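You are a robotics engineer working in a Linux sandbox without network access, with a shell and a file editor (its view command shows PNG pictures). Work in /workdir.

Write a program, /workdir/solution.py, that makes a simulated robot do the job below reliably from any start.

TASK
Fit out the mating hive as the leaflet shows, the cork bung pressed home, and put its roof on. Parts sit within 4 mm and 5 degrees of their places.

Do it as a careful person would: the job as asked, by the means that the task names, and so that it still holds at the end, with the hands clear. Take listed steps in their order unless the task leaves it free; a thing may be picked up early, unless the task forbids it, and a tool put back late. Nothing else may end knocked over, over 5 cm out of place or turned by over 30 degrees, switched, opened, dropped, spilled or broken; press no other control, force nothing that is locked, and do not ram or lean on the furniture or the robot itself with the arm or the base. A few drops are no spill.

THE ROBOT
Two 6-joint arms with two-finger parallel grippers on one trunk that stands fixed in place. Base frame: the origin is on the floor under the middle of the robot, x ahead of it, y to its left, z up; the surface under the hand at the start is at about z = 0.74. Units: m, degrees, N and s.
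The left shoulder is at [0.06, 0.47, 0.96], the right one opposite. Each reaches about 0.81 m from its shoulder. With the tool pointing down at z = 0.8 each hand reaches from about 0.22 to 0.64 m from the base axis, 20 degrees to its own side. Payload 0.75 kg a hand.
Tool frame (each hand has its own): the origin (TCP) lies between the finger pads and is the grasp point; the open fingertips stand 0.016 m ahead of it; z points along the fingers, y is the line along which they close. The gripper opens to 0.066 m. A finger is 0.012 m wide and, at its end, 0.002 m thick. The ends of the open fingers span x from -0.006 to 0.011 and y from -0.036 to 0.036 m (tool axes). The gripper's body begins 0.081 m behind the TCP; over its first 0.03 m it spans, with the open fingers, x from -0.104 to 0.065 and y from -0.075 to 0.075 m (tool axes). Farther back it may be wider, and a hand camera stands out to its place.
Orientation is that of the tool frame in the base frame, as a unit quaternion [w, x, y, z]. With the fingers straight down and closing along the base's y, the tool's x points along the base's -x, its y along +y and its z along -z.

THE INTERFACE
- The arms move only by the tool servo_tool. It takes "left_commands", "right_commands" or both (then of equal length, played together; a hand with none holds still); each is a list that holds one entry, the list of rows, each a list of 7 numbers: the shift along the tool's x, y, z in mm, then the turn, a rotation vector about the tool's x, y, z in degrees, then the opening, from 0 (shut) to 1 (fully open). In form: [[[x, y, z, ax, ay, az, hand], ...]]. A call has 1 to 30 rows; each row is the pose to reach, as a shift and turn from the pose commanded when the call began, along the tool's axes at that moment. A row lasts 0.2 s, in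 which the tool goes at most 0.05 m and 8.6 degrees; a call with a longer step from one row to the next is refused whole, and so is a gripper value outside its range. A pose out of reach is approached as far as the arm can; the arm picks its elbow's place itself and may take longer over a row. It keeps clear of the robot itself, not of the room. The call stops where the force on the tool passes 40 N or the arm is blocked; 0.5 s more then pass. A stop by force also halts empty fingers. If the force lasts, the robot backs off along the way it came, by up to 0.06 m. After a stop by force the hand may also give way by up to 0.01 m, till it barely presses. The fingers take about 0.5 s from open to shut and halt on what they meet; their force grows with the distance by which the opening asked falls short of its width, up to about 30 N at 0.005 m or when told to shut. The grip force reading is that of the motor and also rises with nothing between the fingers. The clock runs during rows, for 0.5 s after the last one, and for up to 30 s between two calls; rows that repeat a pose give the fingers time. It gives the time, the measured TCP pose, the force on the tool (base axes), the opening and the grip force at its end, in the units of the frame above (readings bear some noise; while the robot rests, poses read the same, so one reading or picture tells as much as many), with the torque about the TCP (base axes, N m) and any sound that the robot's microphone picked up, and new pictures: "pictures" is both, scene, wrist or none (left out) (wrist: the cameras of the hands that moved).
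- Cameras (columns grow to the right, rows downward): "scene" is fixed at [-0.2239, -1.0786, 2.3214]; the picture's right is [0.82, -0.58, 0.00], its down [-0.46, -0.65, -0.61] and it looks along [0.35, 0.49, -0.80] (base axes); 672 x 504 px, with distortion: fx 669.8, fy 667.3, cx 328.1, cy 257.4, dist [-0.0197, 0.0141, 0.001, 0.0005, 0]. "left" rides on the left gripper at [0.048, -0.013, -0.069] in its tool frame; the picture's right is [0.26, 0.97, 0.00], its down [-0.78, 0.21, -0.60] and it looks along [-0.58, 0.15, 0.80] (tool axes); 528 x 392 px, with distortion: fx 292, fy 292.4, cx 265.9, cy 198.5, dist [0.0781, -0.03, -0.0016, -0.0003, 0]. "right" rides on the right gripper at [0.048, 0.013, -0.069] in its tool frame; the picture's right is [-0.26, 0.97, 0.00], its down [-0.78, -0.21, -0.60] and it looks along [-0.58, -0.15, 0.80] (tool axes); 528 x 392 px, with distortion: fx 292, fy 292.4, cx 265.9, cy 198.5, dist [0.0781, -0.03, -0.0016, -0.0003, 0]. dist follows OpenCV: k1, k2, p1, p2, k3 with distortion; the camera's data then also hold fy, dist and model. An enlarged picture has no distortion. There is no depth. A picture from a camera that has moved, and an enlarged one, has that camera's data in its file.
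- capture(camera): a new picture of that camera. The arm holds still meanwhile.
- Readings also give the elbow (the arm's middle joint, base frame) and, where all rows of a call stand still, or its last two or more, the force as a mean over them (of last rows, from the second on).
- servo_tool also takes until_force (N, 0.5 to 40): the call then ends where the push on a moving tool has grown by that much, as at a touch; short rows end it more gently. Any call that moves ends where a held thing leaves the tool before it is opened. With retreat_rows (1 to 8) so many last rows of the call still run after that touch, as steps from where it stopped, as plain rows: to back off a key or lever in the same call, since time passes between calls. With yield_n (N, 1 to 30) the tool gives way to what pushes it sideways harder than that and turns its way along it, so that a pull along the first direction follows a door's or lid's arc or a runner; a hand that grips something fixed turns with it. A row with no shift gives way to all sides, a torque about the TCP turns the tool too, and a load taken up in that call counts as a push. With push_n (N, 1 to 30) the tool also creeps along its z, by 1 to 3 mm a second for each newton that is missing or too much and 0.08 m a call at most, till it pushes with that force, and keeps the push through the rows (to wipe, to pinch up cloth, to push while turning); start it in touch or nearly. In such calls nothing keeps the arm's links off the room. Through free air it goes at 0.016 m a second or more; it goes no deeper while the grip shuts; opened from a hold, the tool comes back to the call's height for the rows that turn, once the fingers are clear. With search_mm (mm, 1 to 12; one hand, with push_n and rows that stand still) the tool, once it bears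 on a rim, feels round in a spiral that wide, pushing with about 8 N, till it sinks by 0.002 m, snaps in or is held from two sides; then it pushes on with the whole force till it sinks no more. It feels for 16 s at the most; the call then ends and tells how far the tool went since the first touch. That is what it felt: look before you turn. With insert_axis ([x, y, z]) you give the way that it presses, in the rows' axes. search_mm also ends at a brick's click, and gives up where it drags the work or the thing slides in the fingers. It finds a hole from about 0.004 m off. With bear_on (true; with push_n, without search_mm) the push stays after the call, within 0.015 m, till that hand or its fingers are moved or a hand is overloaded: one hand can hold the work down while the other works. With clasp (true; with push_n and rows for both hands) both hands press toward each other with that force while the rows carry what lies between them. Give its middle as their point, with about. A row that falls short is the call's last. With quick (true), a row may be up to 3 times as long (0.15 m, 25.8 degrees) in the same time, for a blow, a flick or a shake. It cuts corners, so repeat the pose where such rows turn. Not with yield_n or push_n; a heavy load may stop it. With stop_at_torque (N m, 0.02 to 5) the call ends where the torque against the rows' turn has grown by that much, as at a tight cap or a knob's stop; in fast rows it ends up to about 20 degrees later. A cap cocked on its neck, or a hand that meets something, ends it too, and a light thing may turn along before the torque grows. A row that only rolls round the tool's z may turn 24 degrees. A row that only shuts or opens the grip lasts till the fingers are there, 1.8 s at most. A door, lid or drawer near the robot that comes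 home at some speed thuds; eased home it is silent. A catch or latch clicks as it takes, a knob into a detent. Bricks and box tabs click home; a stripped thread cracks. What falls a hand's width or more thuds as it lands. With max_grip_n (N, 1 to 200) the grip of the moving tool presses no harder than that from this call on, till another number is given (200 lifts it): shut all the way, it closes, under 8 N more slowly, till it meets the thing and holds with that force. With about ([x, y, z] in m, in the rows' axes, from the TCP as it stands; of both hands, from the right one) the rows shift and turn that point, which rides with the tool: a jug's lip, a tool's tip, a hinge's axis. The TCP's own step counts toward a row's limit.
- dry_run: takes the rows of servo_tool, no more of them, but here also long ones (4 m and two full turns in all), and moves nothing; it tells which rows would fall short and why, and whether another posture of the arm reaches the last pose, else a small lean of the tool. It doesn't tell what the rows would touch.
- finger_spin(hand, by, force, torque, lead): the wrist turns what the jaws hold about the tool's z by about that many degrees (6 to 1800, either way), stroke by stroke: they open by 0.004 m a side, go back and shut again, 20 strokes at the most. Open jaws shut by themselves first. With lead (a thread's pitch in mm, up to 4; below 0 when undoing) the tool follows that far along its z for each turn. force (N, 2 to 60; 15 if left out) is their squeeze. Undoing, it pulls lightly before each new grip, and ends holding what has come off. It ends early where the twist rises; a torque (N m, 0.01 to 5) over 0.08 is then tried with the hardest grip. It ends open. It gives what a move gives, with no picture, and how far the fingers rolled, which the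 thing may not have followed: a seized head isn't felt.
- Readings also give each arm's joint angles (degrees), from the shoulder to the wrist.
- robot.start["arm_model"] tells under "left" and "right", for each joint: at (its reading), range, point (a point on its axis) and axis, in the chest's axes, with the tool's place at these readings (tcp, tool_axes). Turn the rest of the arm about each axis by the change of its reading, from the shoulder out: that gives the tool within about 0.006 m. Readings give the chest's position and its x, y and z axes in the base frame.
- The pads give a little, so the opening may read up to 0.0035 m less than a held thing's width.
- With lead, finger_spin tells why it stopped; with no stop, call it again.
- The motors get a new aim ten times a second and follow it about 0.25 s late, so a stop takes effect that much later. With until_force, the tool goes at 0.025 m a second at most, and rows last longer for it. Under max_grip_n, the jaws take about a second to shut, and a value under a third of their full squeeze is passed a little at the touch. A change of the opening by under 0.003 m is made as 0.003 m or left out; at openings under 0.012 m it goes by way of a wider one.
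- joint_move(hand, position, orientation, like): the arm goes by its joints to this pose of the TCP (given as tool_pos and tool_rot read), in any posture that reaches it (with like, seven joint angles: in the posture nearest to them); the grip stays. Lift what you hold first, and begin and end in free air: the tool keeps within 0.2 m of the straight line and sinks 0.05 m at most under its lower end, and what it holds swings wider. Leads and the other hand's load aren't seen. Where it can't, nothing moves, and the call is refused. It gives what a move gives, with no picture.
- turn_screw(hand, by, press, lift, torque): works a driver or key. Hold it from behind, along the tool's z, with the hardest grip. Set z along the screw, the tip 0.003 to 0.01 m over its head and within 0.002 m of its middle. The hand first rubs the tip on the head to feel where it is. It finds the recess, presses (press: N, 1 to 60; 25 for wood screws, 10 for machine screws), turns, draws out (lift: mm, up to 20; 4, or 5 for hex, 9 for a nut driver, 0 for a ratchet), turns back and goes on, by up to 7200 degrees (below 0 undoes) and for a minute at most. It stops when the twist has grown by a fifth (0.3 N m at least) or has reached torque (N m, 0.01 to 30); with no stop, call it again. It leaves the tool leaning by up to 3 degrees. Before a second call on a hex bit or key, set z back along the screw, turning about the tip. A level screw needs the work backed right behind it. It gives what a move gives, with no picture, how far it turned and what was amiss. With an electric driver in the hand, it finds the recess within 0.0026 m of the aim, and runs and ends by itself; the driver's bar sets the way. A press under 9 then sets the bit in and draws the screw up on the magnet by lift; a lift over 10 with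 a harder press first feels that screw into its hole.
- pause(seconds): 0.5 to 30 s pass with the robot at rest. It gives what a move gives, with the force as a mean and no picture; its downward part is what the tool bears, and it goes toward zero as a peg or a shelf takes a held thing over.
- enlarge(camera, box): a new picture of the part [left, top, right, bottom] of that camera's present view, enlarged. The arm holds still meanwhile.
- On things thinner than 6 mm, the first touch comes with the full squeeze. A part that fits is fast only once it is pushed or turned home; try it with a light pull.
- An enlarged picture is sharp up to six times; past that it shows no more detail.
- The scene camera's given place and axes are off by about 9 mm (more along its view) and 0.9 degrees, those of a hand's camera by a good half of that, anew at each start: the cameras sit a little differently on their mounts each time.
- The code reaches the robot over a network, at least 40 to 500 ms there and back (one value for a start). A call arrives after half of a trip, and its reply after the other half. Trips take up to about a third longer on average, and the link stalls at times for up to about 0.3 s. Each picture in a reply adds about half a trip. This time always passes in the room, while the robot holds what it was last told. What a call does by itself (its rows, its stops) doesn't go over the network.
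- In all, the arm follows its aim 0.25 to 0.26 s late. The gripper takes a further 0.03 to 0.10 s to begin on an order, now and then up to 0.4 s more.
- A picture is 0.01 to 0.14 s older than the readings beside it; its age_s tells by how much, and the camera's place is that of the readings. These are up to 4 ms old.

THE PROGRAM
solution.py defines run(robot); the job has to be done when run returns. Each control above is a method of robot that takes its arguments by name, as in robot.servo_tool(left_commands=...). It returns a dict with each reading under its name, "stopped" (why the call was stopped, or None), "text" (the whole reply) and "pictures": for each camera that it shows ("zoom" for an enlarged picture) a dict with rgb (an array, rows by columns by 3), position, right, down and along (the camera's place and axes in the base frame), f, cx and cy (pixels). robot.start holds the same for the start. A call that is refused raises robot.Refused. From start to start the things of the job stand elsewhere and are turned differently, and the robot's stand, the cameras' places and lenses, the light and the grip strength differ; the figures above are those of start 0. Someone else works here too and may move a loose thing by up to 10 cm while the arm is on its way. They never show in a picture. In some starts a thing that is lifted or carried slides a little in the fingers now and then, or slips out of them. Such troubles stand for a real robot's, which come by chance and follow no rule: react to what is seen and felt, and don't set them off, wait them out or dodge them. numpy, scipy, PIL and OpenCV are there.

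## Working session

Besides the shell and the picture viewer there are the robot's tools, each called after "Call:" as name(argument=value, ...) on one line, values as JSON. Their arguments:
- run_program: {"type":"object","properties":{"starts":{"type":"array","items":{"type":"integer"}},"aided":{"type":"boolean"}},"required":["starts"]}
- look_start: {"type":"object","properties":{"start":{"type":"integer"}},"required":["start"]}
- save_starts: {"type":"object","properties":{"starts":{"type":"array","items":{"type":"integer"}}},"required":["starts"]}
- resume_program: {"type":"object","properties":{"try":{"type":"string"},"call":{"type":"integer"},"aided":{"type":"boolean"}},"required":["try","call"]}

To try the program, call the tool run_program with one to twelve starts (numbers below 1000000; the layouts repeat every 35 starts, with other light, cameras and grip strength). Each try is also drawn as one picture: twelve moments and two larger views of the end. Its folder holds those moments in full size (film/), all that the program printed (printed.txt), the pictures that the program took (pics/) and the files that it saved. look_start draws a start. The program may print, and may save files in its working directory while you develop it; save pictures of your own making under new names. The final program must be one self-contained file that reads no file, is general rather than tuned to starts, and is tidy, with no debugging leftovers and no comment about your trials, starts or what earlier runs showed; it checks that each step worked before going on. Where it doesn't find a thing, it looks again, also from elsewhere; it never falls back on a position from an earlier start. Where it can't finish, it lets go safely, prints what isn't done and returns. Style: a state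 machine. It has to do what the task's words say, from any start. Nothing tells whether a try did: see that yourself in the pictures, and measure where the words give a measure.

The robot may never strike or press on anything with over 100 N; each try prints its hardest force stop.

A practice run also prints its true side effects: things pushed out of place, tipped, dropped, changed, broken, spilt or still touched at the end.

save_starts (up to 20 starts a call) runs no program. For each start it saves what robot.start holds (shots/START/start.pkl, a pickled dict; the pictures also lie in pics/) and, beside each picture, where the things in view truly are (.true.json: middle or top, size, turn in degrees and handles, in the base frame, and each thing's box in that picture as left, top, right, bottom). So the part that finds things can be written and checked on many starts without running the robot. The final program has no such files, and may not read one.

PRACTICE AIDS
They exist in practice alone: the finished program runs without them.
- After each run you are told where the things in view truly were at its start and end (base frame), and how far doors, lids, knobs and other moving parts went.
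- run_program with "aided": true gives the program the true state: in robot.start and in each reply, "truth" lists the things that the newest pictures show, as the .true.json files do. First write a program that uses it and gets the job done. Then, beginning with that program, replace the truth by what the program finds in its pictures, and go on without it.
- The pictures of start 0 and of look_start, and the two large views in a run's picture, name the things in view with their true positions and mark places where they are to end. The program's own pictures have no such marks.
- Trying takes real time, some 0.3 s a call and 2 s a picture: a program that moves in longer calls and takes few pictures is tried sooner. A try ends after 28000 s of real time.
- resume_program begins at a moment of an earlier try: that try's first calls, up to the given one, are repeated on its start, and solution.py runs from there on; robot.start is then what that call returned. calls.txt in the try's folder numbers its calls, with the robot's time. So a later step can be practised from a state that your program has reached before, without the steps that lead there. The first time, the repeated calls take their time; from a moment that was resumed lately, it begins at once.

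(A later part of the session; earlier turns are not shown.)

```bash
cd /workdir && cat dev/vis.py dev/geo.py dev/kin2.py dev/lib0.py dev/e5.py
```

```text
import numpy as np, cv2
from scipy.spatial import ConvexHull
from scipy.spatial.transform import Rotation as Rot

def pose(p=(0,0,0),R=np.eye(3)):
    T=np.eye(4); T[:3,:3]=R; T[:3,3]=p; return T
def rot(axis,deg): return Rot.from_euler(axis,deg,degrees=True).as_matrix()
def inv(T): return pose(-T[:3,:3].T@T[:3,3],T[:3,:3].T)
def ap(T,P): return np.asarray(P)@T[:3,:3].T+T[:3,3]
def exp6(v): return pose(v[:3],Rot.from_rotvec(v[3:]).as_matrix())
def log6(T): return np.r_[T[:3,3],Rot.from_matrix(T[:3,:3]).as_rotvec()]
def block(x0,x1,y0,y1,z0,z1): return np.array([(x,y,z) for x in(x0,x1) for y in(y0,y1) for z in(z0,z1)],float)
def ring(r,z,x=0,y=0,n=32):
    a=np.arange(n)*2*np.pi/n
    return np.c_[x+r*np.cos(a),y+r*np.sin(a),np.full(n,z)]
def drum(*rz): return np.vstack([ring(r,z) for r,z in rz])
def slab(poly,axis,a,b): return np.array([np.insert(np.array(p,float),axis,w) for w in(a,b) for p in poly])

class Shape:
    """solids: list of (points mm, paint); marks: list of (closed polyline mm, normal)"""
    def __init__(s,solids,marks=(),gap=3.0):
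        V=[];planes=[];first=[];E=[];n0=0
        for k,(pts,paint) in enumerate(solids):
            h=ConvexHull(pts); eq=h.equations
            first.append(sum(map(len,planes))); planes.append(np.unique(eq.round(5),axis=0))
            for f,(tri,nb) in enumerate(zip(h.simplices,h.neighbors)):
                for m,g in enumerate(nb):
                    if g>f and eq[f,:3]@eq[g,:3]<.9999:
                        i,j=np.delete(tri,m); E.append((n0+i,n0+j,k,*eq[f,:3],*eq[g,:3]))
            V.append(pts); n0+=len(pts)
        for pts,n in marks:
            for i in range(len(pts)): E.append((n0+i,n0+(i+1)%len(pts),-1,*n,*n))
            V.append(pts); n0+=len(pts)
        s.V=V=np.vstack(V); E=np.array(E); s.planes=np.vstack(planes); s.first=np.array(first)
        I,J=E[:,0].astype(int),E[:,1].astype(int)
        ln=np.linalg.norm(V[J]-V[I],axis=1); cnt=np.maximum(1,np.round(ln/gap)).astype(int)
        e=np.repeat(np.arange(len(E)),cnt); t=np.concatenate([(np.arange(c)+.5)/c for c in cnt])
        P=V[I[e]]+t[:,None]*(V[J[e]]-V[I[e]]); N1,N2=E[e,3:6],E[e,6:9]; sol=E[e,2].astype(int)
        paints=np.array([p for _,p in solids]+['mark'])
        def owner(Q):
            d=np.maximum.reduceat(Q@s.planes[:,:3].T+s.planes[:,3],s.first,axis=1)
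            d[np.arange(len(Q))[sol>=0],sol[sol>=0]]=1
            return np.where(d.min(1)<0,d.argmin(1),-2)
        a,b,c=owner(P+.15*(N1+N2)),owner(P+.15*(N1-N2)),owner(P+.15*(N2-N1))
        same=lambda o:(o>=0)&(paints[np.maximum(o,0)]==paints[sol])
        seam=(a<0)&(same(b)^same(c))&((b<0)|(c<0))
        keep=(sol<0)|~(seam|((b>=0)&(c>=0)))
        s.I,s.J,s.t=I[e][keep],J[e][keep],t[keep]
        s.P=P[keep]; s.T=((V[J]-V[I])/ln[:,None])[e][keep]; s.N1,s.N2=N1[keep],N2[keep]
        s.smooth=((s.N1*s.N2).sum(1)>.94)&(sol[keep]>=0); s.paint=paints[sol][keep]; s.len=(ln/cnt)[e][keep]; s.sol=sol[keep]
    def blocks(s,P,eye):
        n,d=s.planes[:,:3],s.planes[:,3]
        D=eye-P; L=np.linalg.norm(D,axis=1,keepdims=True); D=D/L
        h=P@n.T+d+.1; v=D@n.T; v[np.abs(v)<1e-9]=1e-9; t=-h/v
        t0=np.maximum.reduceat(np.where(v<0,t,.3),s.first,axis=1); t1=np.minimum.reduceat(np.where(v>0,t,L),s.first,axis=1)
        return (np.maximum(t0,.3)<t1).any(1)
    def seen(s,eye):
        D=eye-s.P; f1,f2=(D*s.N1).sum(1)>0,(D*s.N2).sum(1)>0
        i=np.flatnonzero(np.where(s.smooth,f1^f2,f1|f2))
        return i[~s.blocks(s.P[i],eye)]

class View:
    def __init__(s,pic):
        rgb=pic['rgb']; s.f,s.c=pic['f'],np.array([pic['cx'],pic['cy']])
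        if 'dist' in pic:
            K=np.array([[pic['f'],0,pic['cx']],[0,pic['fy'],pic['cy']],[0,0,1]]); K2=K.copy(); K2[1,1]=s.f
            m=cv2.initUndistortRectifyMap(K,np.array(pic['dist'],float),None,K2,rgb.shape[1::-1],cv2.CV_32FC1)
            rgb=cv2.remap(rgb,*m,cv2.INTER_CUBIC,borderMode=cv2.BORDER_REPLICATE)
        s.rgb=rgb; s.h,s.w=rgb.shape[:2]
        s.T=pose(np.array(pic['position'])*1000,Rot.from_matrix(np.c_[pic['right'],pic['down'],pic['along']]).as_matrix())
        g=np.log(cv2.GaussianBlur(rgb.astype(np.float32),(0,0),.8)+25)
        s.img=np.dstack([g.mean(2),(g[...,0]-g[...,1])*1.2,(g[...,1]-g[...,2])*.8])
    def px(s,Pc): return s.c+s.f*Pc[...,:2]/Pc[...,2:]
    def normals(s,Pc,Tc):
        t=Tc[:,:2]-Pc[:,:2]*Tc[:,2:]/Pc[:,2:]; l=np.linalg.norm(t,axis=1)+1e-9
        return np.c_[-t[:,1],t[:,0]]/l[:,None],l
    def search(s,uv,n,L,sig):
        k=np.arange(-L-1,L+2,1.0); tg=n[:,::-1]*[1,-1]; prof=0
        for o in(-1.5,0,1.5):
            q=(uv+o*tg)[:,None]+k[None,:,None]*n[:,None]
            prof=prof+cv2.remap(s.img,q[...,0].astype(np.float32),q[...,1].astype(np.float32),cv2.INTER_LINEAR,borderMode=cv2.BORDER_REPLICATE)/3
        g=np.linalg.norm(prof[:,2:]-prof[:,:-2],axis=2)/2; k=k[1:-1]
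        pk=(g[:,1:-1]>=g[:,2:])&(g[:,1:-1]>g[:,:-2]); gm=g[:,1:-1]
        sc=pk*gm/(gm+.03)*np.exp(-.5*(k[1:-1]/sig)**2); j=sc.argmax(1); r=np.arange(len(j))
        a,b,c=g[r,j],g[r,j+1],g[r,j+2]
        return k[j+1]+np.clip(.5*(a-c)/(a-2*b+c-1e-9),-.5,.5),b*pk[r,j]
def visible(v,sh,M,occ=()):
    i=sh.seen(inv(M)[:3,3]); Pc=ap(M,sh.P[i]); uv=v.px(Pc)
    ok=(Pc[:,2]>20)&(uv>3).all(1)&(uv<[v.w-4,v.h-4]).all(1)
    for s2,M2 in occ: ok&=~s2.blocks(ap(inv(M2),Pc),inv(M2)[:3,3])
    return i[ok]
def jac(v,M,P,n):
    Pc=ap(M,P); g=np.c_[n,-(n*Pc[:,:2]).sum(1)/Pc[:,2]]*v.f/Pc[:,2:]; g=g@M[:3,:3]
    return np.c_[g,np.cross(P,g)]
def shift_search(v,sh,M,R):
    i=visible(v,sh,M); Pc=ap(M,sh.P[i]); uv=v.px(Pc); n,l=v.normals(Pc,sh.T[i]@M[:3,:3].T)
    im=cv2.GaussianBlur(v.img,(0,0),1.5); gx,gy=cv2.Sobel(im,-1,1,0)/8,cv2.Sobel(im,-1,0,1)/8
    b=np.round(np.arctan2(n[:,1],n[:,0])/np.pi*8).astype(int)%8; S=np.zeros((2*R+1,2*R+1))
    for k in range(8):
        c,s_=np.cos(k*np.pi/8),np.sin(k*np.pi/8)
        a=np.linalg.norm(c*gx+s_*gy,axis=2); t=np.linalg.norm(-s_*gx+c*gy,axis=2); m=np.pad((a-t)/(np.hypot(a,t)+.02),R)
        for (u,w),ll in zip(np.round(uv[b==k]).astype(int),(l*sh.len[i])[b==k]): S+=ll*m[w:w+2*R+1,u:u+2*R+1]
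    w,u=np.unravel_index(S.argmax(),S.shape); c=uv.mean(0)
    a=np.r_[(c-v.c)/v.f,1]; b=np.r_[(c+[u-R,w-R]-v.c)/v.f,1]
    return pose(R=Rot.align_vectors([b],[a])[0].as_matrix())@M
def fit(v,sh,M,sched=(8,6,4,3,2,1.5,1.5),prior=(30,30,30,.1,.1,.1),occ=()):
    M0=M; W=np.diag(1/np.array(prior,float)**2)
    for sig in sched:
        i=visible(v,sh,M,occ)
        if len(i)<6: return M,0,None
        Pc=ap(M,sh.P[i]); n,l=v.normals(Pc,sh.T[i]@M[:3,:3].T)
        d,g=v.search(v.px(Pc),n,int(2*sig+2),sig); J=jac(v,M,sh.P[i],n); w0=g/(g+.03)*l*sh.len[i]/10; x=np.zeros(6); e=log6(inv(M0)@M)
        for _ in range(4):
            r=d-J@x; w=w0/(1+(r/(sig*.5))**2)**2; H=J.T@(J*w[:,None])
            x=np.linalg.solve(H+W,J.T@(w*d)-W@e)
        M=M@exp6(x)
    return M,float(((np.abs(r)<1)*(g>.015)*l*sh.len[i]).sum()/(l*sh.len[i]).sum()),H
def draw(v,items,scale=1,img=None):
    im=cv2.resize(np.ascontiguousarray(v.rgb[...,::-1]),None,fx=scale,fy=scale,interpolation=cv2.INTER_CUBIC) if img is None else img
    for k,(sh,M) in enumerate(items):
        i=visible(v,sh,M,[o for j,o in enumerate(items) if j!=k])
        for u in v.px(ap(M,sh.P[i])): cv2.circle(im,tuple(np.round(((u+.5)*scale-.5)*16).astype(int)),12,[(255,0,255),(255,60,0),(0,0,255)][k%3],-1,cv2.LINE_AA,4)
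    return im
def calib(builder,par,free,views,iters=6,sig=(4,3,2,2,1.5,1.5),reg=.3):
    """views: list of [View,M]; refines par[free] and poses"""
    for it in range(iters):
        sh=Shape(*builder(par)); dV=[]
        for k in free:
            p2=dict(par); p2[k]+=.01; so,ma=builder(p2)
            dV.append((np.vstack([a for a,_ in so]+[a for a,_ in ma])-sh.V)/.01)
        dV=np.array(dV); A=[];D=[];W0=[]; nv=len(views)
        for m,(v,M) in enumerate(views):
            i=visible(v,sh,M); Pc=ap(M,sh.P[i]); n,l=v.normals(Pc,sh.T[i]@M[:3,:3].T); s=sig[min(it,len(sig)-1)]
            d,g=v.search(v.px(Pc),n,int(2*s+2),s); J=jac(v,M,sh.P[i],n); t=sh.t[i][None,:,None]
            Jp=((dV[:,sh.I[i]]*(1-t)+dV[:,sh.J[i]]*t)*J[None,:,:3]).sum(2).T
            a=np.zeros((len(i),len(free)+6*nv)); a[:,:len(free)]=Jp; a[:,len(free)+6*m:len(free)+6*m+6]=J
            A.append(a);D.append(d);W0.append(g/(g+.03)*l*sh.len[i]/10)
        A=np.vstack(A);D=np.concatenate(D);W0=np.concatenate(W0); x=np.zeros(A.shape[1])
        R=np.diag(np.r_[np.full(len(free),reg),np.tile([1e-3]*3+[100]*3,nv)])
        for _ in range(6):
            r=D-A@x; w=W0/(1+(r/(s*.5))**2)**2; H=A.T@(A*w[:,None])+R; x=np.linalg.solve(H,A.T@(w*D))
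        for k,dx in zip(free,x): par[k]+=dx
        for m in range(nv): views[m][1]=views[m][1]@exp6(x[len(free)+6*m:len(free)+6*m+6])
    sd=np.sqrt(np.diag(np.linalg.inv(H)))
    print(' '.join('%s=%.1f(%.1f)'%(k,par[k],e) for k,e in zip(free,sd)),'inl %.2f'%(W0[np.abs(r)<1].sum()/W0.sum()))
    return par
def truth_pose(t,off=(0,0,0)):
    return pose([t['centre'][0]*1000,t['centre'][1]*1000,t['foot_top_z'][0]*1000],rot('z',t['yaw']))@pose(off)
from vis import *
UP=(0,0,1)
def rect(x0,x1,y0,y1,axis,w): return np.array([np.insert(np.array(p,float),axis,w) for p in((x0,y0),(x1,y0),(x1,y1),(x0,y1))])
BOX=dict(X=108,Y=69.5,H=130.3,sh=3.8,F=12,land=30,lin=8.2,Hl=124.6,Hn=111.5,n0=-79,n1=-45,n2=-11,n3=23,nw=9,nw3=9,ch=2.6,px0=35,px1=39,pz=91.3,shelf=75.3,
         g=2.4,gw=5,gd=5.4,gz=108,rx=-45,ro=31,ri=20,rm=25.8,rd=7.5,rz=62,rz2=70,lx0=22.5,lx1=68.5,lz0=46,lz1=92,ex=15,ez=25)
def box(p):
    globals().update(p); xi,yi=X-sh,Y-sh; xl,yl=xi-lin,yi-lin
    S=[(block(-X,X,-Y-land,Y,0,F),'green')]
    for s in(-1,1):
        S+=[(block(-X,X,s*yi,s*Y,F,H),'green'),(block(s*xi,s*X,-yi,yi,F,H),'green'),(block(s*xl,s*xi,-yl,yl,F,Hl),'wood'),(block(-xi,xi,s*yl,s*yi,F,Hn),'wood')]
        e=[-xi,n0-nw,n0+nw,n1-nw,n1+nw,n2-nw,n2+nw,n3-nw3,n3+nw3,xi]
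        for k in range(5):
            a,b=e[2*k],e[2*k+1]
            S.append((slab([(a,Hn),(b,Hn)]+([(b,Hl-ch),(b-ch,Hl)] if k<4 else [(b,Hl)])+([(a+ch,Hl),(a,Hl-ch)] if k else [(a,Hl)]),1,s*yl,s*yi),'wood'))
        for u in(-1,1): S.append((slab([(n3+u*g,F),(n3+u*(g+gw),F),(n3+u*(g+gw),gz),(n3+u*g,gz-7)],1,s*(yl-gd),s*yl),'wood'))
        S+=[(block(rx+s*rm,rx+s*ro,-Y-rd,-Y,F,rz2),'grey'),(block(rx+s*ri,rx+s*rm,-Y-rd,-Y-4,F,rz),'grey')]
    S+=[(block(px0,px1,-yl,yl,shelf-5,pz),'wood'),(block(px1,xl,-yl,yl,shelf-5,shelf),'wood')]
    return S,[(rect(lx0,lx1,lz0,lz1,1,-Y),(0,-1,0)),(rect(rx-ex,rx+ex,F,ez,1,-Y),(0,-1,0))]
from vis import *
def q2R(q): return Rot.from_quat([q[1],q[2],q[3],q[0]]).as_matrix()
UPPER,BEND,FORE,HAND=305.8,np.radians(11.22),300.,200.
def Rz(a):
    c,s,o=np.cos(a),np.sin(a),np.zeros_like(a); return np.moveaxis(np.array([[c,-s,o],[s,c,o],[o,o,o+1]]),(0,1),(-2,-1))
def Ry(a):
    c,s,o=np.cos(a),np.sin(a),np.zeros_like(a); return np.moveaxis(np.array([[c,o,s],[o,o+1,o],[-s,o,c]]),(0,1),(-2,-1))
def fk(S,q):
    q=np.asarray(q,float); A=Rz(q[...,0]); B=A@Ry(q[...,1]+q[...,2]); R=B@Rz(q[...,3])@Ry(q[...,4])@Rz(q[...,5])
    T=np.zeros(q.shape[:-1]+(4,4)); T[...,3,3]=1; T[...,:3,:3]=R
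    T[...,:3,3]=S+UPPER*(A@Ry(q[...,1]+BEND))[...,2]+FORE*B[...,2]+HAND*R[...,2]
    return T
def ik(S,T):
    R=T[...,:3,:3]; W=T[...,:3,3]-HAND*R[...,2]-S; d=np.linalg.norm(W,axis=-1)
    q1=np.arctan2(W[...,1],W[...,0]); bend=np.arccos(np.clip((d*d-UPPER**2-FORE**2)/(2*UPPER*FORE),-1,1))
    up=np.arccos(W[...,2]/d)-np.arctan2(FORE*np.sin(bend),UPPER+FORE*np.cos(bend))
    M=np.swapaxes(Rz(q1)@Ry(up+bend),-1,-2)@R
    return np.stack([q1,up-BEND,bend+BEND,np.arctan2(M[...,1,2],M[...,0,2]),np.arccos(np.clip(M[...,2,2],-1,1)),np.arctan2(M[...,2,1],-M[...,2,0])],-1),d
DOWN=np.diag([-1.,1,-1])
import numpy as np, pickle, cv2
from scipy.spatial.transform import Rotation as Rot
def q2R(q): return Rot.from_quat([q[1],q[2],q[3],q[0]]).as_matrix()
DOWN=np.diag([-1.,1,-1])
def Rz(a): return Rot.from_euler('z',a,degrees=True).as_matrix()
def Ry(a): return Rot.from_euler('y',a,degrees=True).as_matrix()
def Rx(a): return Rot.from_euler('x',a,degrees=True).as_matrix()
class Arm:
    def __init__(s,robot,side,log):
        s.r=robot; s.side=side; s.log=log; s.upd(robot.start); s.cp,s.cR=s.p.copy(),s.R.copy(); s.g=1.0
    def upd(s,r):
        s.last=r
        if s.side+'_tool_pos' in r:
            s.p=np.array(r[s.side+'_tool_pos']); s.R=q2R(r[s.side+'_tool_rot']); s.q=r[s.side+'_joint angles']; s.F=np.array(r[s.side+'_wrist_force'])
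    def go(s,p,R=None,g=None,step=0.035,astep=7,hold=0,**kw):
        p=np.array(p,float); R=s.cR if R is None else R
        if g is not None: s.g=g
        d=s.cR.T@(p-s.cp); w=Rot.from_matrix(s.cR.T@R).as_rotvec(degrees=True)
        n=int(max(1,np.ceil(np.linalg.norm(d)/step),np.ceil(np.linalg.norm(w)/astep)))
        if n+hold>30:
            s.go(s.cp+(p-s.cp)/2,s.cR@Rot.from_rotvec(w/2,degrees=True).as_matrix(),step=step,astep=astep)
            return s.go(p,R,step=step,astep=astep,hold=hold,**kw)
        rows=[[*map(float,d*1000*k/n),*map(float,w*k/n),s.g] for k in list(range(1,n+1))+[n]*hold]
        r=s.r.servo_tool(**{s.side+'_commands':[rows]},**kw)
        s.cp,s.cR=p,R; s.upd(r)
        s.log.append(dict(kind='go',side=s.side,cp=p,cR=R,r={k:v for k,v in r.items() if k!='pictures'}))
        if 0: print(s.side,'cmd',p.round(4),'err mm',((s.p-p)*1000).round(1),'deg',Rot.from_matrix(s.R@R.T).as_rotvec(degrees=True).round(1),'q',s.q,'F',s.F,r['stopped'])
        return r
    def cam_at(s,eye,target,yaw=None):
        "tool pose that puts the camera at eye looking at target"
        sg=1 if s.side=='left' else -1
        c=np.array([.048,-.013*sg,-.069]); al=np.array([-.58,.15*sg,.8]); al/=np.linalg.norm(al)
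        d=np.array(target,float)-eye; d/=np.linalg.norm(d)
        az=np.degrees(np.arctan2(d[1],d[0])) if yaw is None else yaw
        R0=Rz(az-15*sg)@DOWN
        a=R0@al; ax=np.cross(a,d); ang=np.arctan2(np.linalg.norm(ax),a@d)
        R=Rot.from_rotvec(ax/(np.linalg.norm(ax)+1e-12)*ang).as_matrix()@R0
        return np.array(eye)-R@c,R
    def snap(s,box=None,tag=''):
        r=s.r.capture(camera=s.side) if box is None else s.r.enlarge(camera=s.side,box=box)
        pic=r['pictures'][s.side if box is None else 'zoom']
        s.log.append(dict(kind='pic',side=s.side,pic=pic,p=s.p,R=s.R,q=s.q,tag=tag,truth=r.get('truth')))
        return pic
def run(robot):
    log=[]
    try: main(robot,log)
    finally: pickle.dump(log,open('log.pkl','wb'))
def main(robot,log):
    st=robot.start; rng=np.random.default_rng(int(abs(st['left_tool_pos'][0])*1e4))
    sides=['left','right']; S={'left':np.array([60,470,960.]),'right':np.array([60,-470,960.])}
    rd=lambda r,s:pose(np.array(r[s+'_tool_pos'])*1000,q2R(r[s+'_tool_rot']))
    C={s:rd(st,s) for s in sides}; Q={s:ik(S[s],C[s])[0] for s in sides}; G={s:1.0 for s in sides}
    MT={s:inv(C[s])@View(st['pictures'][s]).T for s in sides}
    def go(T,hold=0,n=1,tag=''):
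        d={s:log6(inv(C[s])@T[s]) for s in T}
        n=int(max([n]+[np.ceil(np.linalg.norm(x[:3])/30) for x in d.values()]+[np.ceil(np.degrees(np.linalg.norm(x[3:]))/7) for x in d.values()]))
        r=robot.servo_tool(**{s+'_commands':[[[*map(float,d[s][:3]*k/n),*map(float,np.degrees(d[s][3:])*k/n),G[s]] for k in list(range(1,n+1))+[n]*hold]] for s in T})
        for s in T:
            C[s]=T[s]; q0=Q[s]; Q[s]=ik(S[s],rd(r,s))[0]
            log.append(dict(kind='go',side=s,q=Q[s],q0=q0,qc=ik(S[s],T[s])[0],n=n,hold=hold,tag=tag,r=r))
    def jgo(s,T):
        a,b=ik(S[s],C[s])[0],ik(S[s],T)[0]; n=int(np.abs(b-a).max()/.9)+1
        for k in range(1,n+1): go({s:fk(S[s],a+(b-a)*k/n)},tag='j')
    D=DOWN
    for x,y,z,yaw,lean in [(330,250,1000,-30,0),(450,250,980,-20,0),(560,300,960,-10,15),(580,250,980,-20,30),(350,450,950,0,0),(450,500,940,30,0),(400,180,1050,-60,20)]:
        base={s:pose([x,y*m,z],rot('z',yaw*m)@rot('y',-lean)@D) for s,m in zip(sides,(1,-1))}
        go(base,tag='big'); qb=dict(Q)
        for k in range(12):
            amp=np.radians([.6,2.2,1.9,.7,1.4,.7])
            go({s:fk(S[s],Q[s]+(qb[s]-Q[s])*.3+amp*rng.uniform(-1,1,6)*(1.5 if k%2 else .9)) for s in sides},n=1+k%3,tag='small')
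        go(dict(C),hold=8,tag='hold')
    def snap(s,box=None,tag='grip',thing=None):
        r=robot.capture(camera=s) if box is None else robot.enlarge(camera=s,box=box)
        log.append(dict(kind='pic',side=s,pic=list(r['pictures'].values())[0],tag=tag,T=dict((t,fk(S[t],Q[t])) for t in sides),g=dict(G),thing=thing))
    TL=pose([330,130,1030],rot('z',-105)@rot('y',-45)@D)
    for yaw,g in [(0,1),(45,1),(90,1),(135,1),(180,1),(90,0),(0,.4)]:
        G['right']=g
        go({'left':TL,'right':pose([330,-70,980],rot('z',yaw)@D)},hold=3); snap('left',[100,110,420,350]); 
        if yaw in(0,90): snap('left',[185,120,345,240])
        if g<1 or yaw==0: snap('right',tag='own')
    G['right']=1.
    go({'left':pose([300,450,1080],D),'right':pose([300,-450,1080],D)})
    done=set()
    for t in st['truth']:
        if t['name'] in done or t['name'] in('hive box','leaflet','comb frame','queen excluder'): continue
        done.add(t['name']); c=np.array(t['centre'])*1000; s='left' if c[1]>0 else 'right'; big=max(t['size'])>.15; used=[]
        for el in (42,65,50) if big else (40,62):
            best=None
            for az in range(-120,130,15):
                u=rot('z',az)@rot('y',el)@[1,0,0]; r=rot('z',az)@[0,1,0]; Rc=np.c_[r,np.cross(u,r),u]
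                T=pose(c-u*(400 if big else 330),Rc@rot('x',-8))@inv(MT[s]); q,d=ik(S[s],T); q=np.degrees(q)
                if 300<d<570 and 25<q[4]<115 and abs(q[3])<70 and abs(q[5])<130 and -60<q[1] and abs(q[0])<80 and T[2,3]>900:
                    sc=min([abs(az-a) for a in used]+[90])-abs(q[5])*.1
                    if best is None or sc>best[0]: best=(sc,az,T)
            if best is None: continue
            used.append(best[1]); jgo(s,best[2]); w=292*max(max(t['size'])*1000*(1.35 if big else 1.6),100)/(400 if big else 330)
            snap(s,[int(266-w/2),int(157-w*3/8),int(266+w/2),int(157+w*3/8)],t['name'],t)
```

```bash
cd /workdir && cat showtag.py mont.py show2.py && python3 -c "
import pickle
for k in (8,11):
    L=pickle.load(open(f'runs/010_start{k}/log.pkl','rb'))
    print(k,len(L),[e['tag'] for e in L if e['kind']=='pic'])
"; ls start0/pics; ls runs/010_start8
```

```text
import pickle,glob,sys
from mont import mont
ims=[];lb=[]
for d in sorted(glob.glob(sys.argv[1])):
    for i,e in enumerate(pickle.load(open(d,'rb'))):
        if e['kind']=='pic' and (e['tag'] in sys.argv[4:] or len(sys.argv)==4): ims.append(e['pic']['rgb'][...,::-1]); lb.append(d.split('/')[1]+' %d'%i)
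mont(ims,'pics/a.png',int(sys.argv[2]),lb,float(sys.argv[3]))
import sys, cv2, numpy as np
def mont(ims,out,cols=3,labels=None,scale=1.0):
    ims=[cv2.imread(i) if isinstance(i,str) else i for i in ims]
    if scale!=1: ims=[cv2.resize(i,None,fx=scale,fy=scale,interpolation=cv2.INTER_AREA if scale<1 else cv2.INTER_CUBIC) for i in ims]
    w=max(i.shape[1] for i in ims); h=max(i.shape[0] for i in ims); cols=min(cols,len(ims)); rows=(len(ims)+cols-1)//cols
    W=np.zeros((rows*h,cols*w,3),np.uint8)
    for k,i in enumerate(ims):
        y,x=k//cols*h,k%cols*w
        W[y:y+i.shape[0],x:x+i.shape[1]]=i
        cv2.putText(W,str(labels[k] if labels else k),(x+4,y+16),0,0.55,(0,255,255),2)
    cv2.imwrite(out,W)
if __name__=='__main__':
    import os
    mont(sys.argv[4:],sys.argv[1],int(sys.argv[2]),[os.path.basename(f)[:-4] for f in sys.argv[4:]],float(sys.argv[3]))
import json,sys,glob,pickle,numpy as np
names=['hive box','frame stand','syrup feeder','feeder float','entrance slide','crown board','queen cage','hive roof','cork bung','slotted block']
D={}
for s in range(35):
    try: 
        th={}
        for c in ['scene','left','right']:
            for t in json.load(open(f'shots/{s}/pics/000_{c}.true.json'))['things']:
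                th[(t['name'],tuple(t['centre']))]=t
        D[s]=list(th.values())
    except: continue
print(set(t['name'] for s in D for t in D[s]))
for n in names:
    print(n)
    print('  '+' | '.join('%d: %.2f %.2f %.3f y%d t%d'%(s,*t['centre'],t['yaw'],t['tilt']) for s in D for t in D[s] if t['name']==n))
for s in D:
    p=pickle.load(open(f'shots/{s}/start.pkl','rb'))
    c=p['pictures']['scene']
    print(s,p['left_tool_pos'],p['right_tool_pos'],p['chest position'],c['position'],c['f'], c['rgb'].shape, p['pictures']['left']['f'], p['arm_model']['left']['point'][1])
print(p['pictures']['left'].keys())
8 311 ['grip', 'grip', 'own', 'grip', 'grip', 'grip', 'grip', 'grip', 'grip', 'grip', 'own', 'grip', 'grip', 'own', 'syrup feeder', 'syrup feeder', 'feeder float', 'feeder float', 'entrance slide', 'entrance slide', 'crown board', 'crown board', 'crown board', 'queen cage', 'queen cage', 'hive roof', 'hive roof', 'hive roof', 'cork bung', 'cork bung', 'frame stand', 'frame stand', 'frame stand', 'slotted block', 'slotted block']
11 301 ['grip', 'grip', 'own', 'grip', 'grip', 'grip', 'grip', 'grip', 'grip', 'grip', 'own', 'grip', 'grip', 'own', 'syrup feeder', 'syrup feeder', 'feeder float', 'feeder float', 'entrance slide', 'entrance slide', 'crown board', 'crown board', 'crown board', 'queen cage', 'queen cage', 'hive roof', 'hive roof', 'hive roof', 'cork bung', 'cork bung', 'frame stand', 'frame stand', 'frame stand', 'slotted block', 'slotted block']
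000_left.json
000_left.png
000_right.json
000_right.png
000_scene.json
000_scene.png
calls.txt
film
film.png
log.pkl
pics
printed.txt
solution.py
```

View /workdir/start0/pics/000_scene.png

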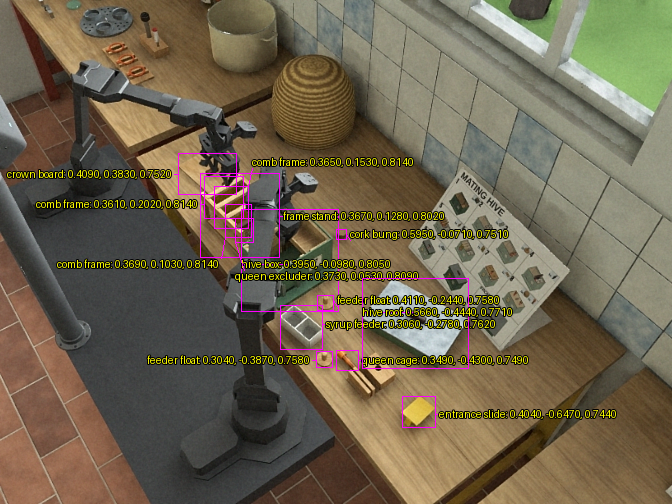

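```bash
cd /workdir && python3 showtag.py 'runs/010_start8/log.pkl' 4 0.75 grip own && cp pics/a.png pics/b.png && python3 showtag.py 'runs/010_*/log.pkl' 4 0.75 'syrup feeder' 'feeder float' 'entrance slide' 'queen cage' 'cork bung' 'slotted block'
```

```text
(no output)
```

View /workdir/pics/b.png

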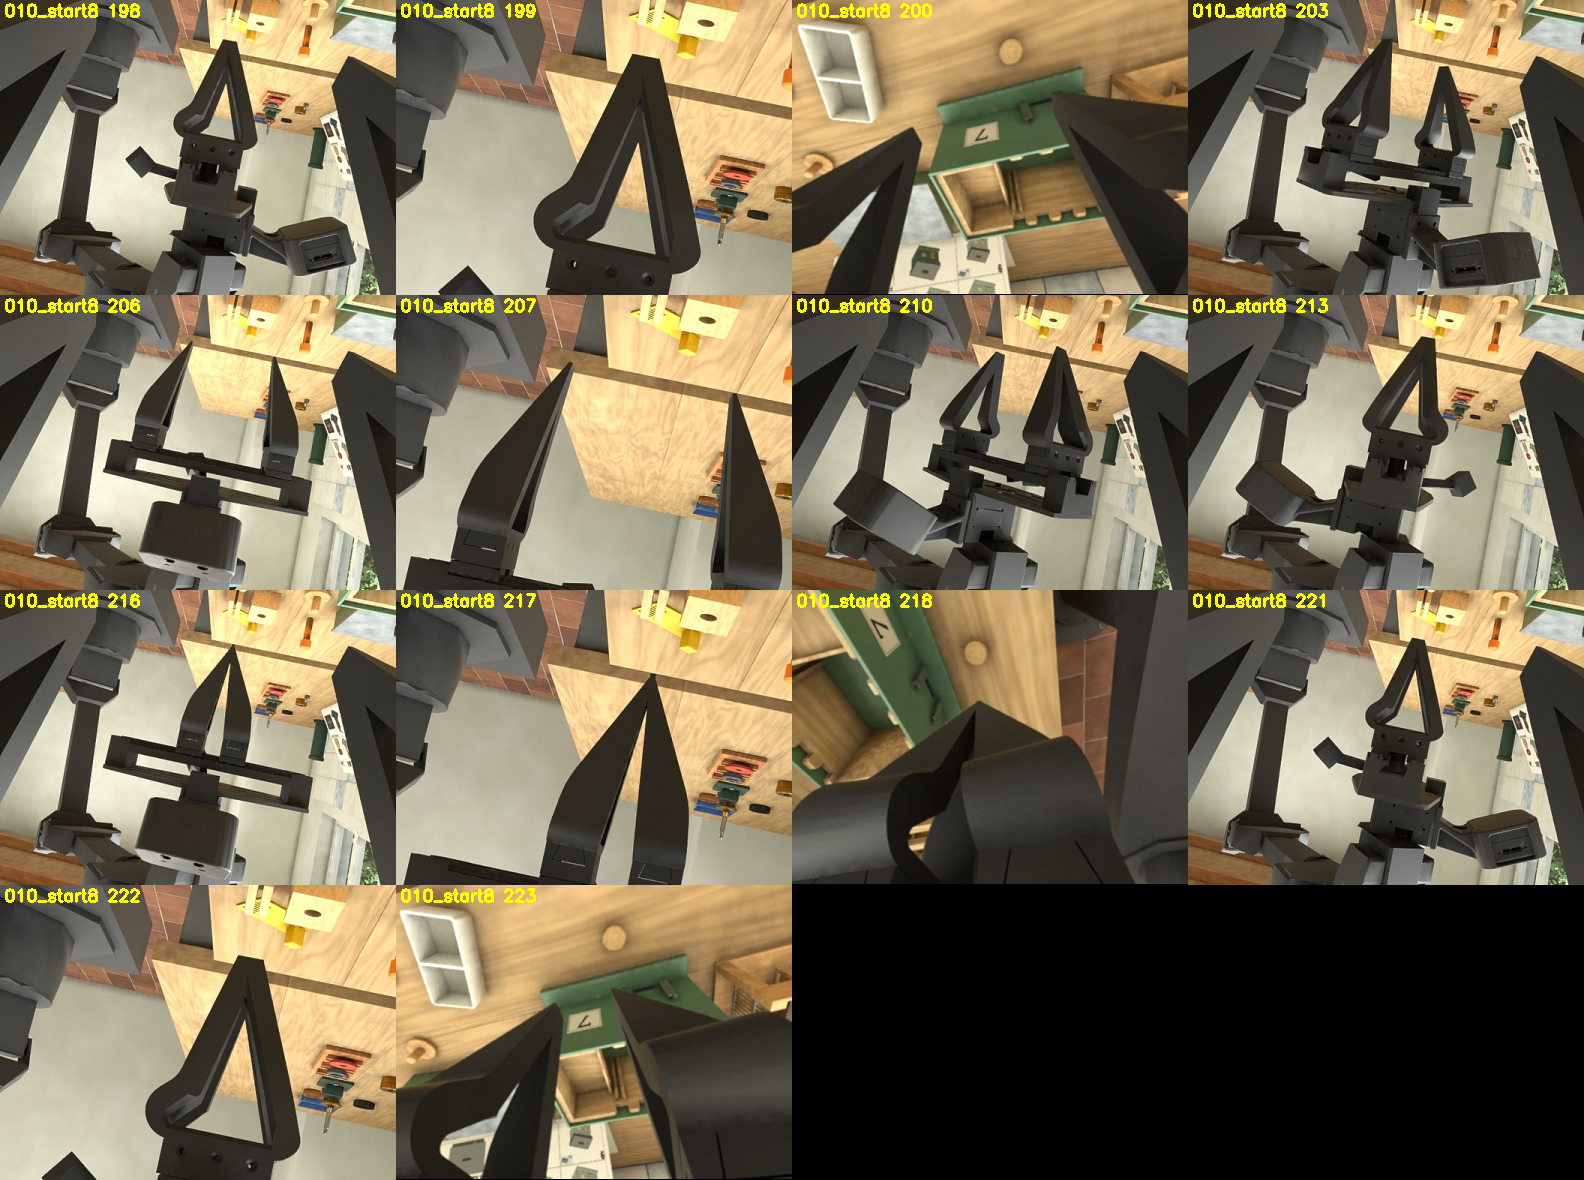

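View /workdir/pics/a.png

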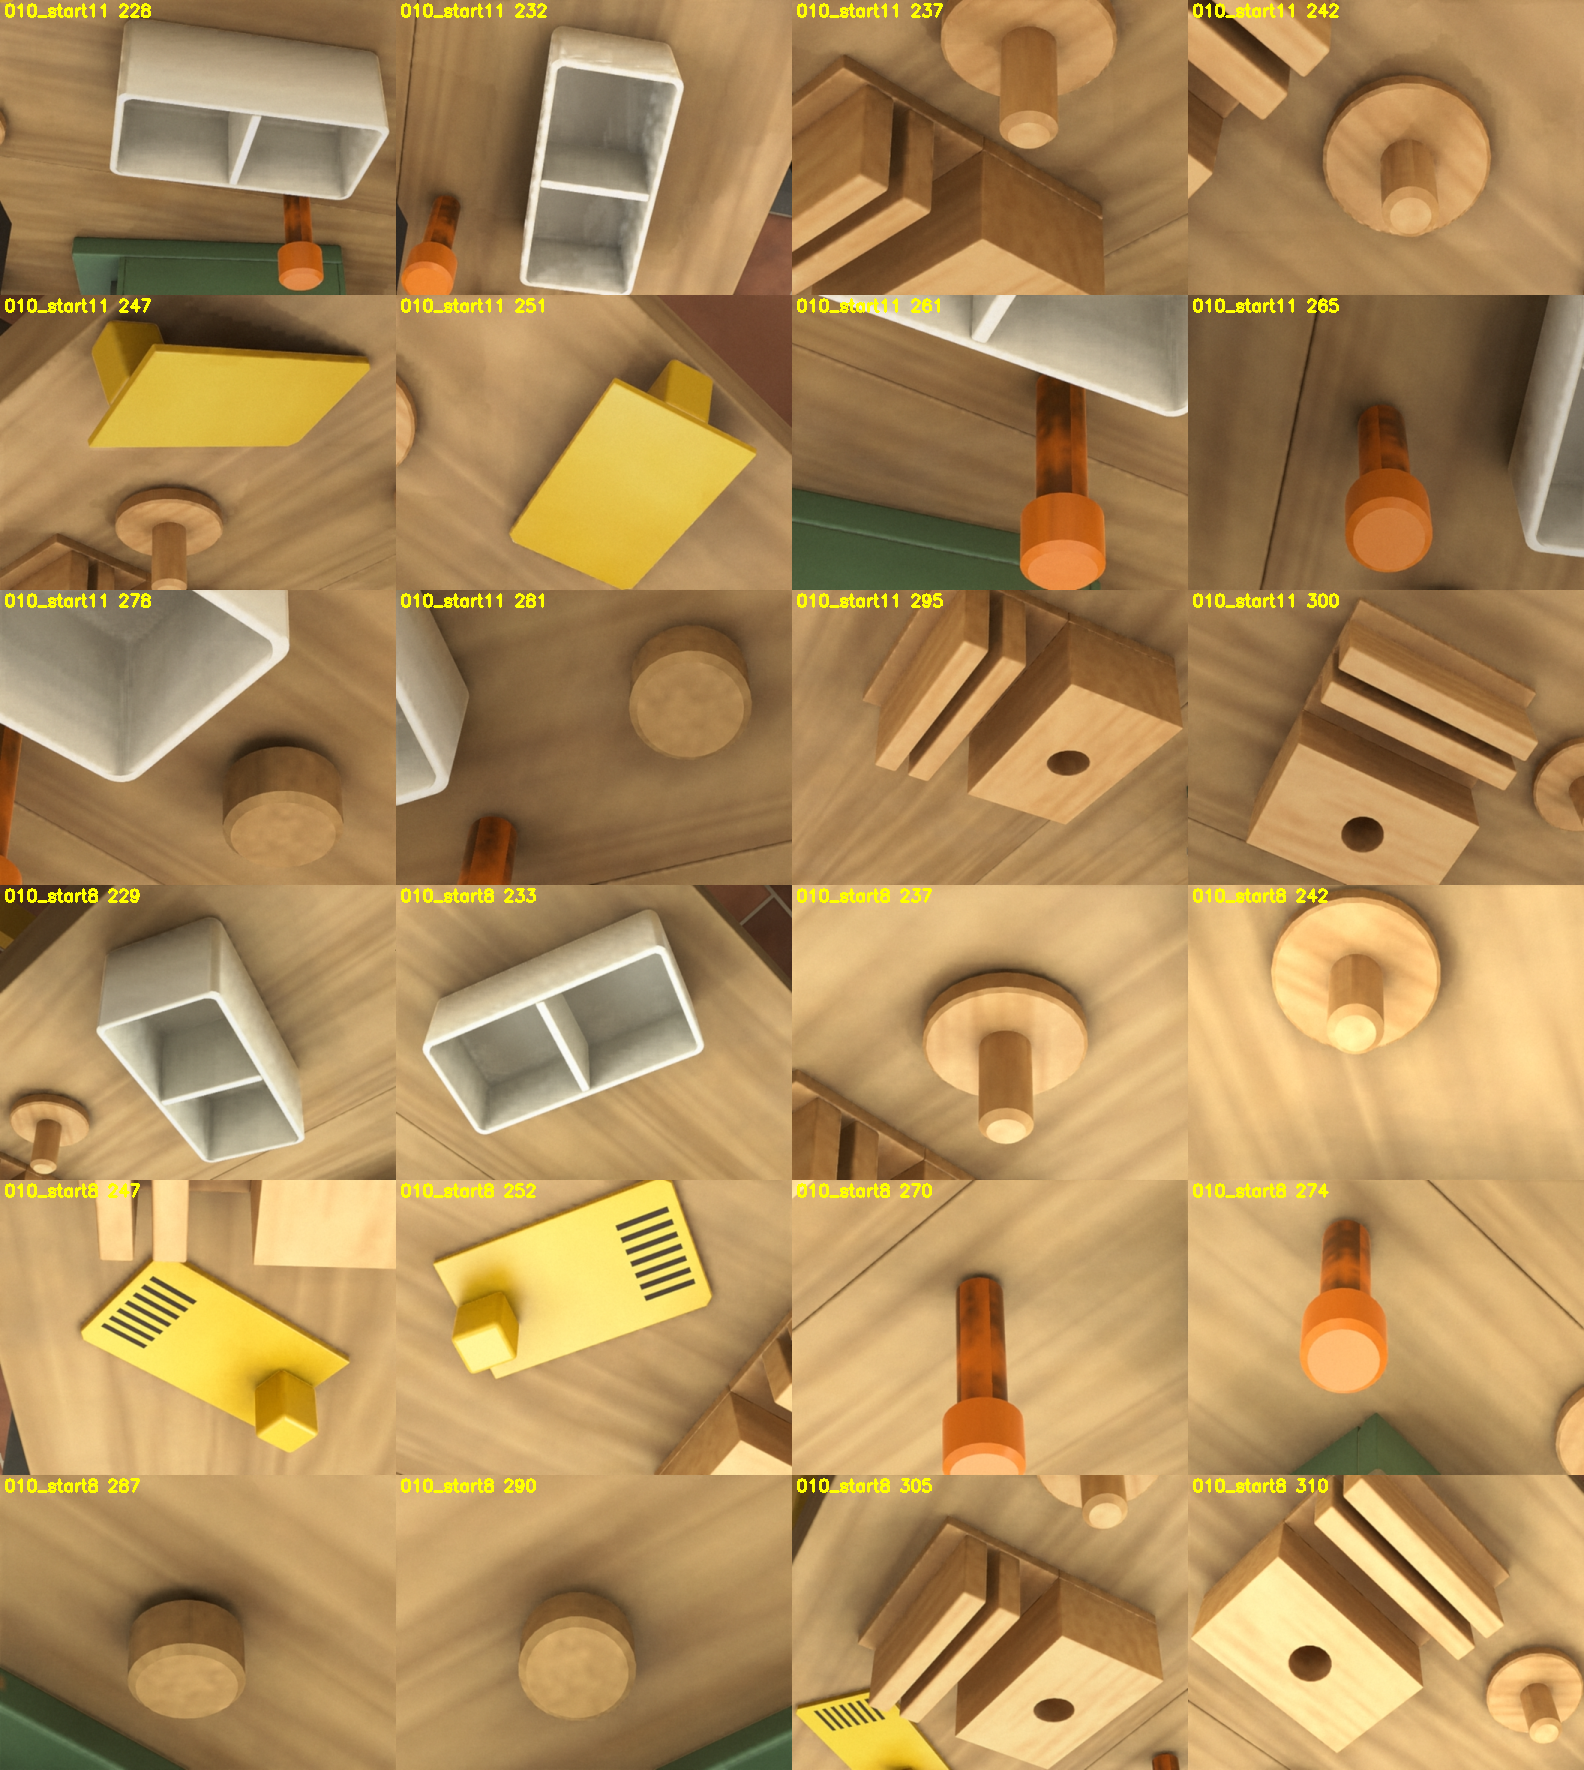

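```bash
cd /workdir && python3 showtag.py 'runs/010_*/log.pkl' 3 1.0 'crown board' 'hive roof' 'frame stand'
```

```text
(no output)
```

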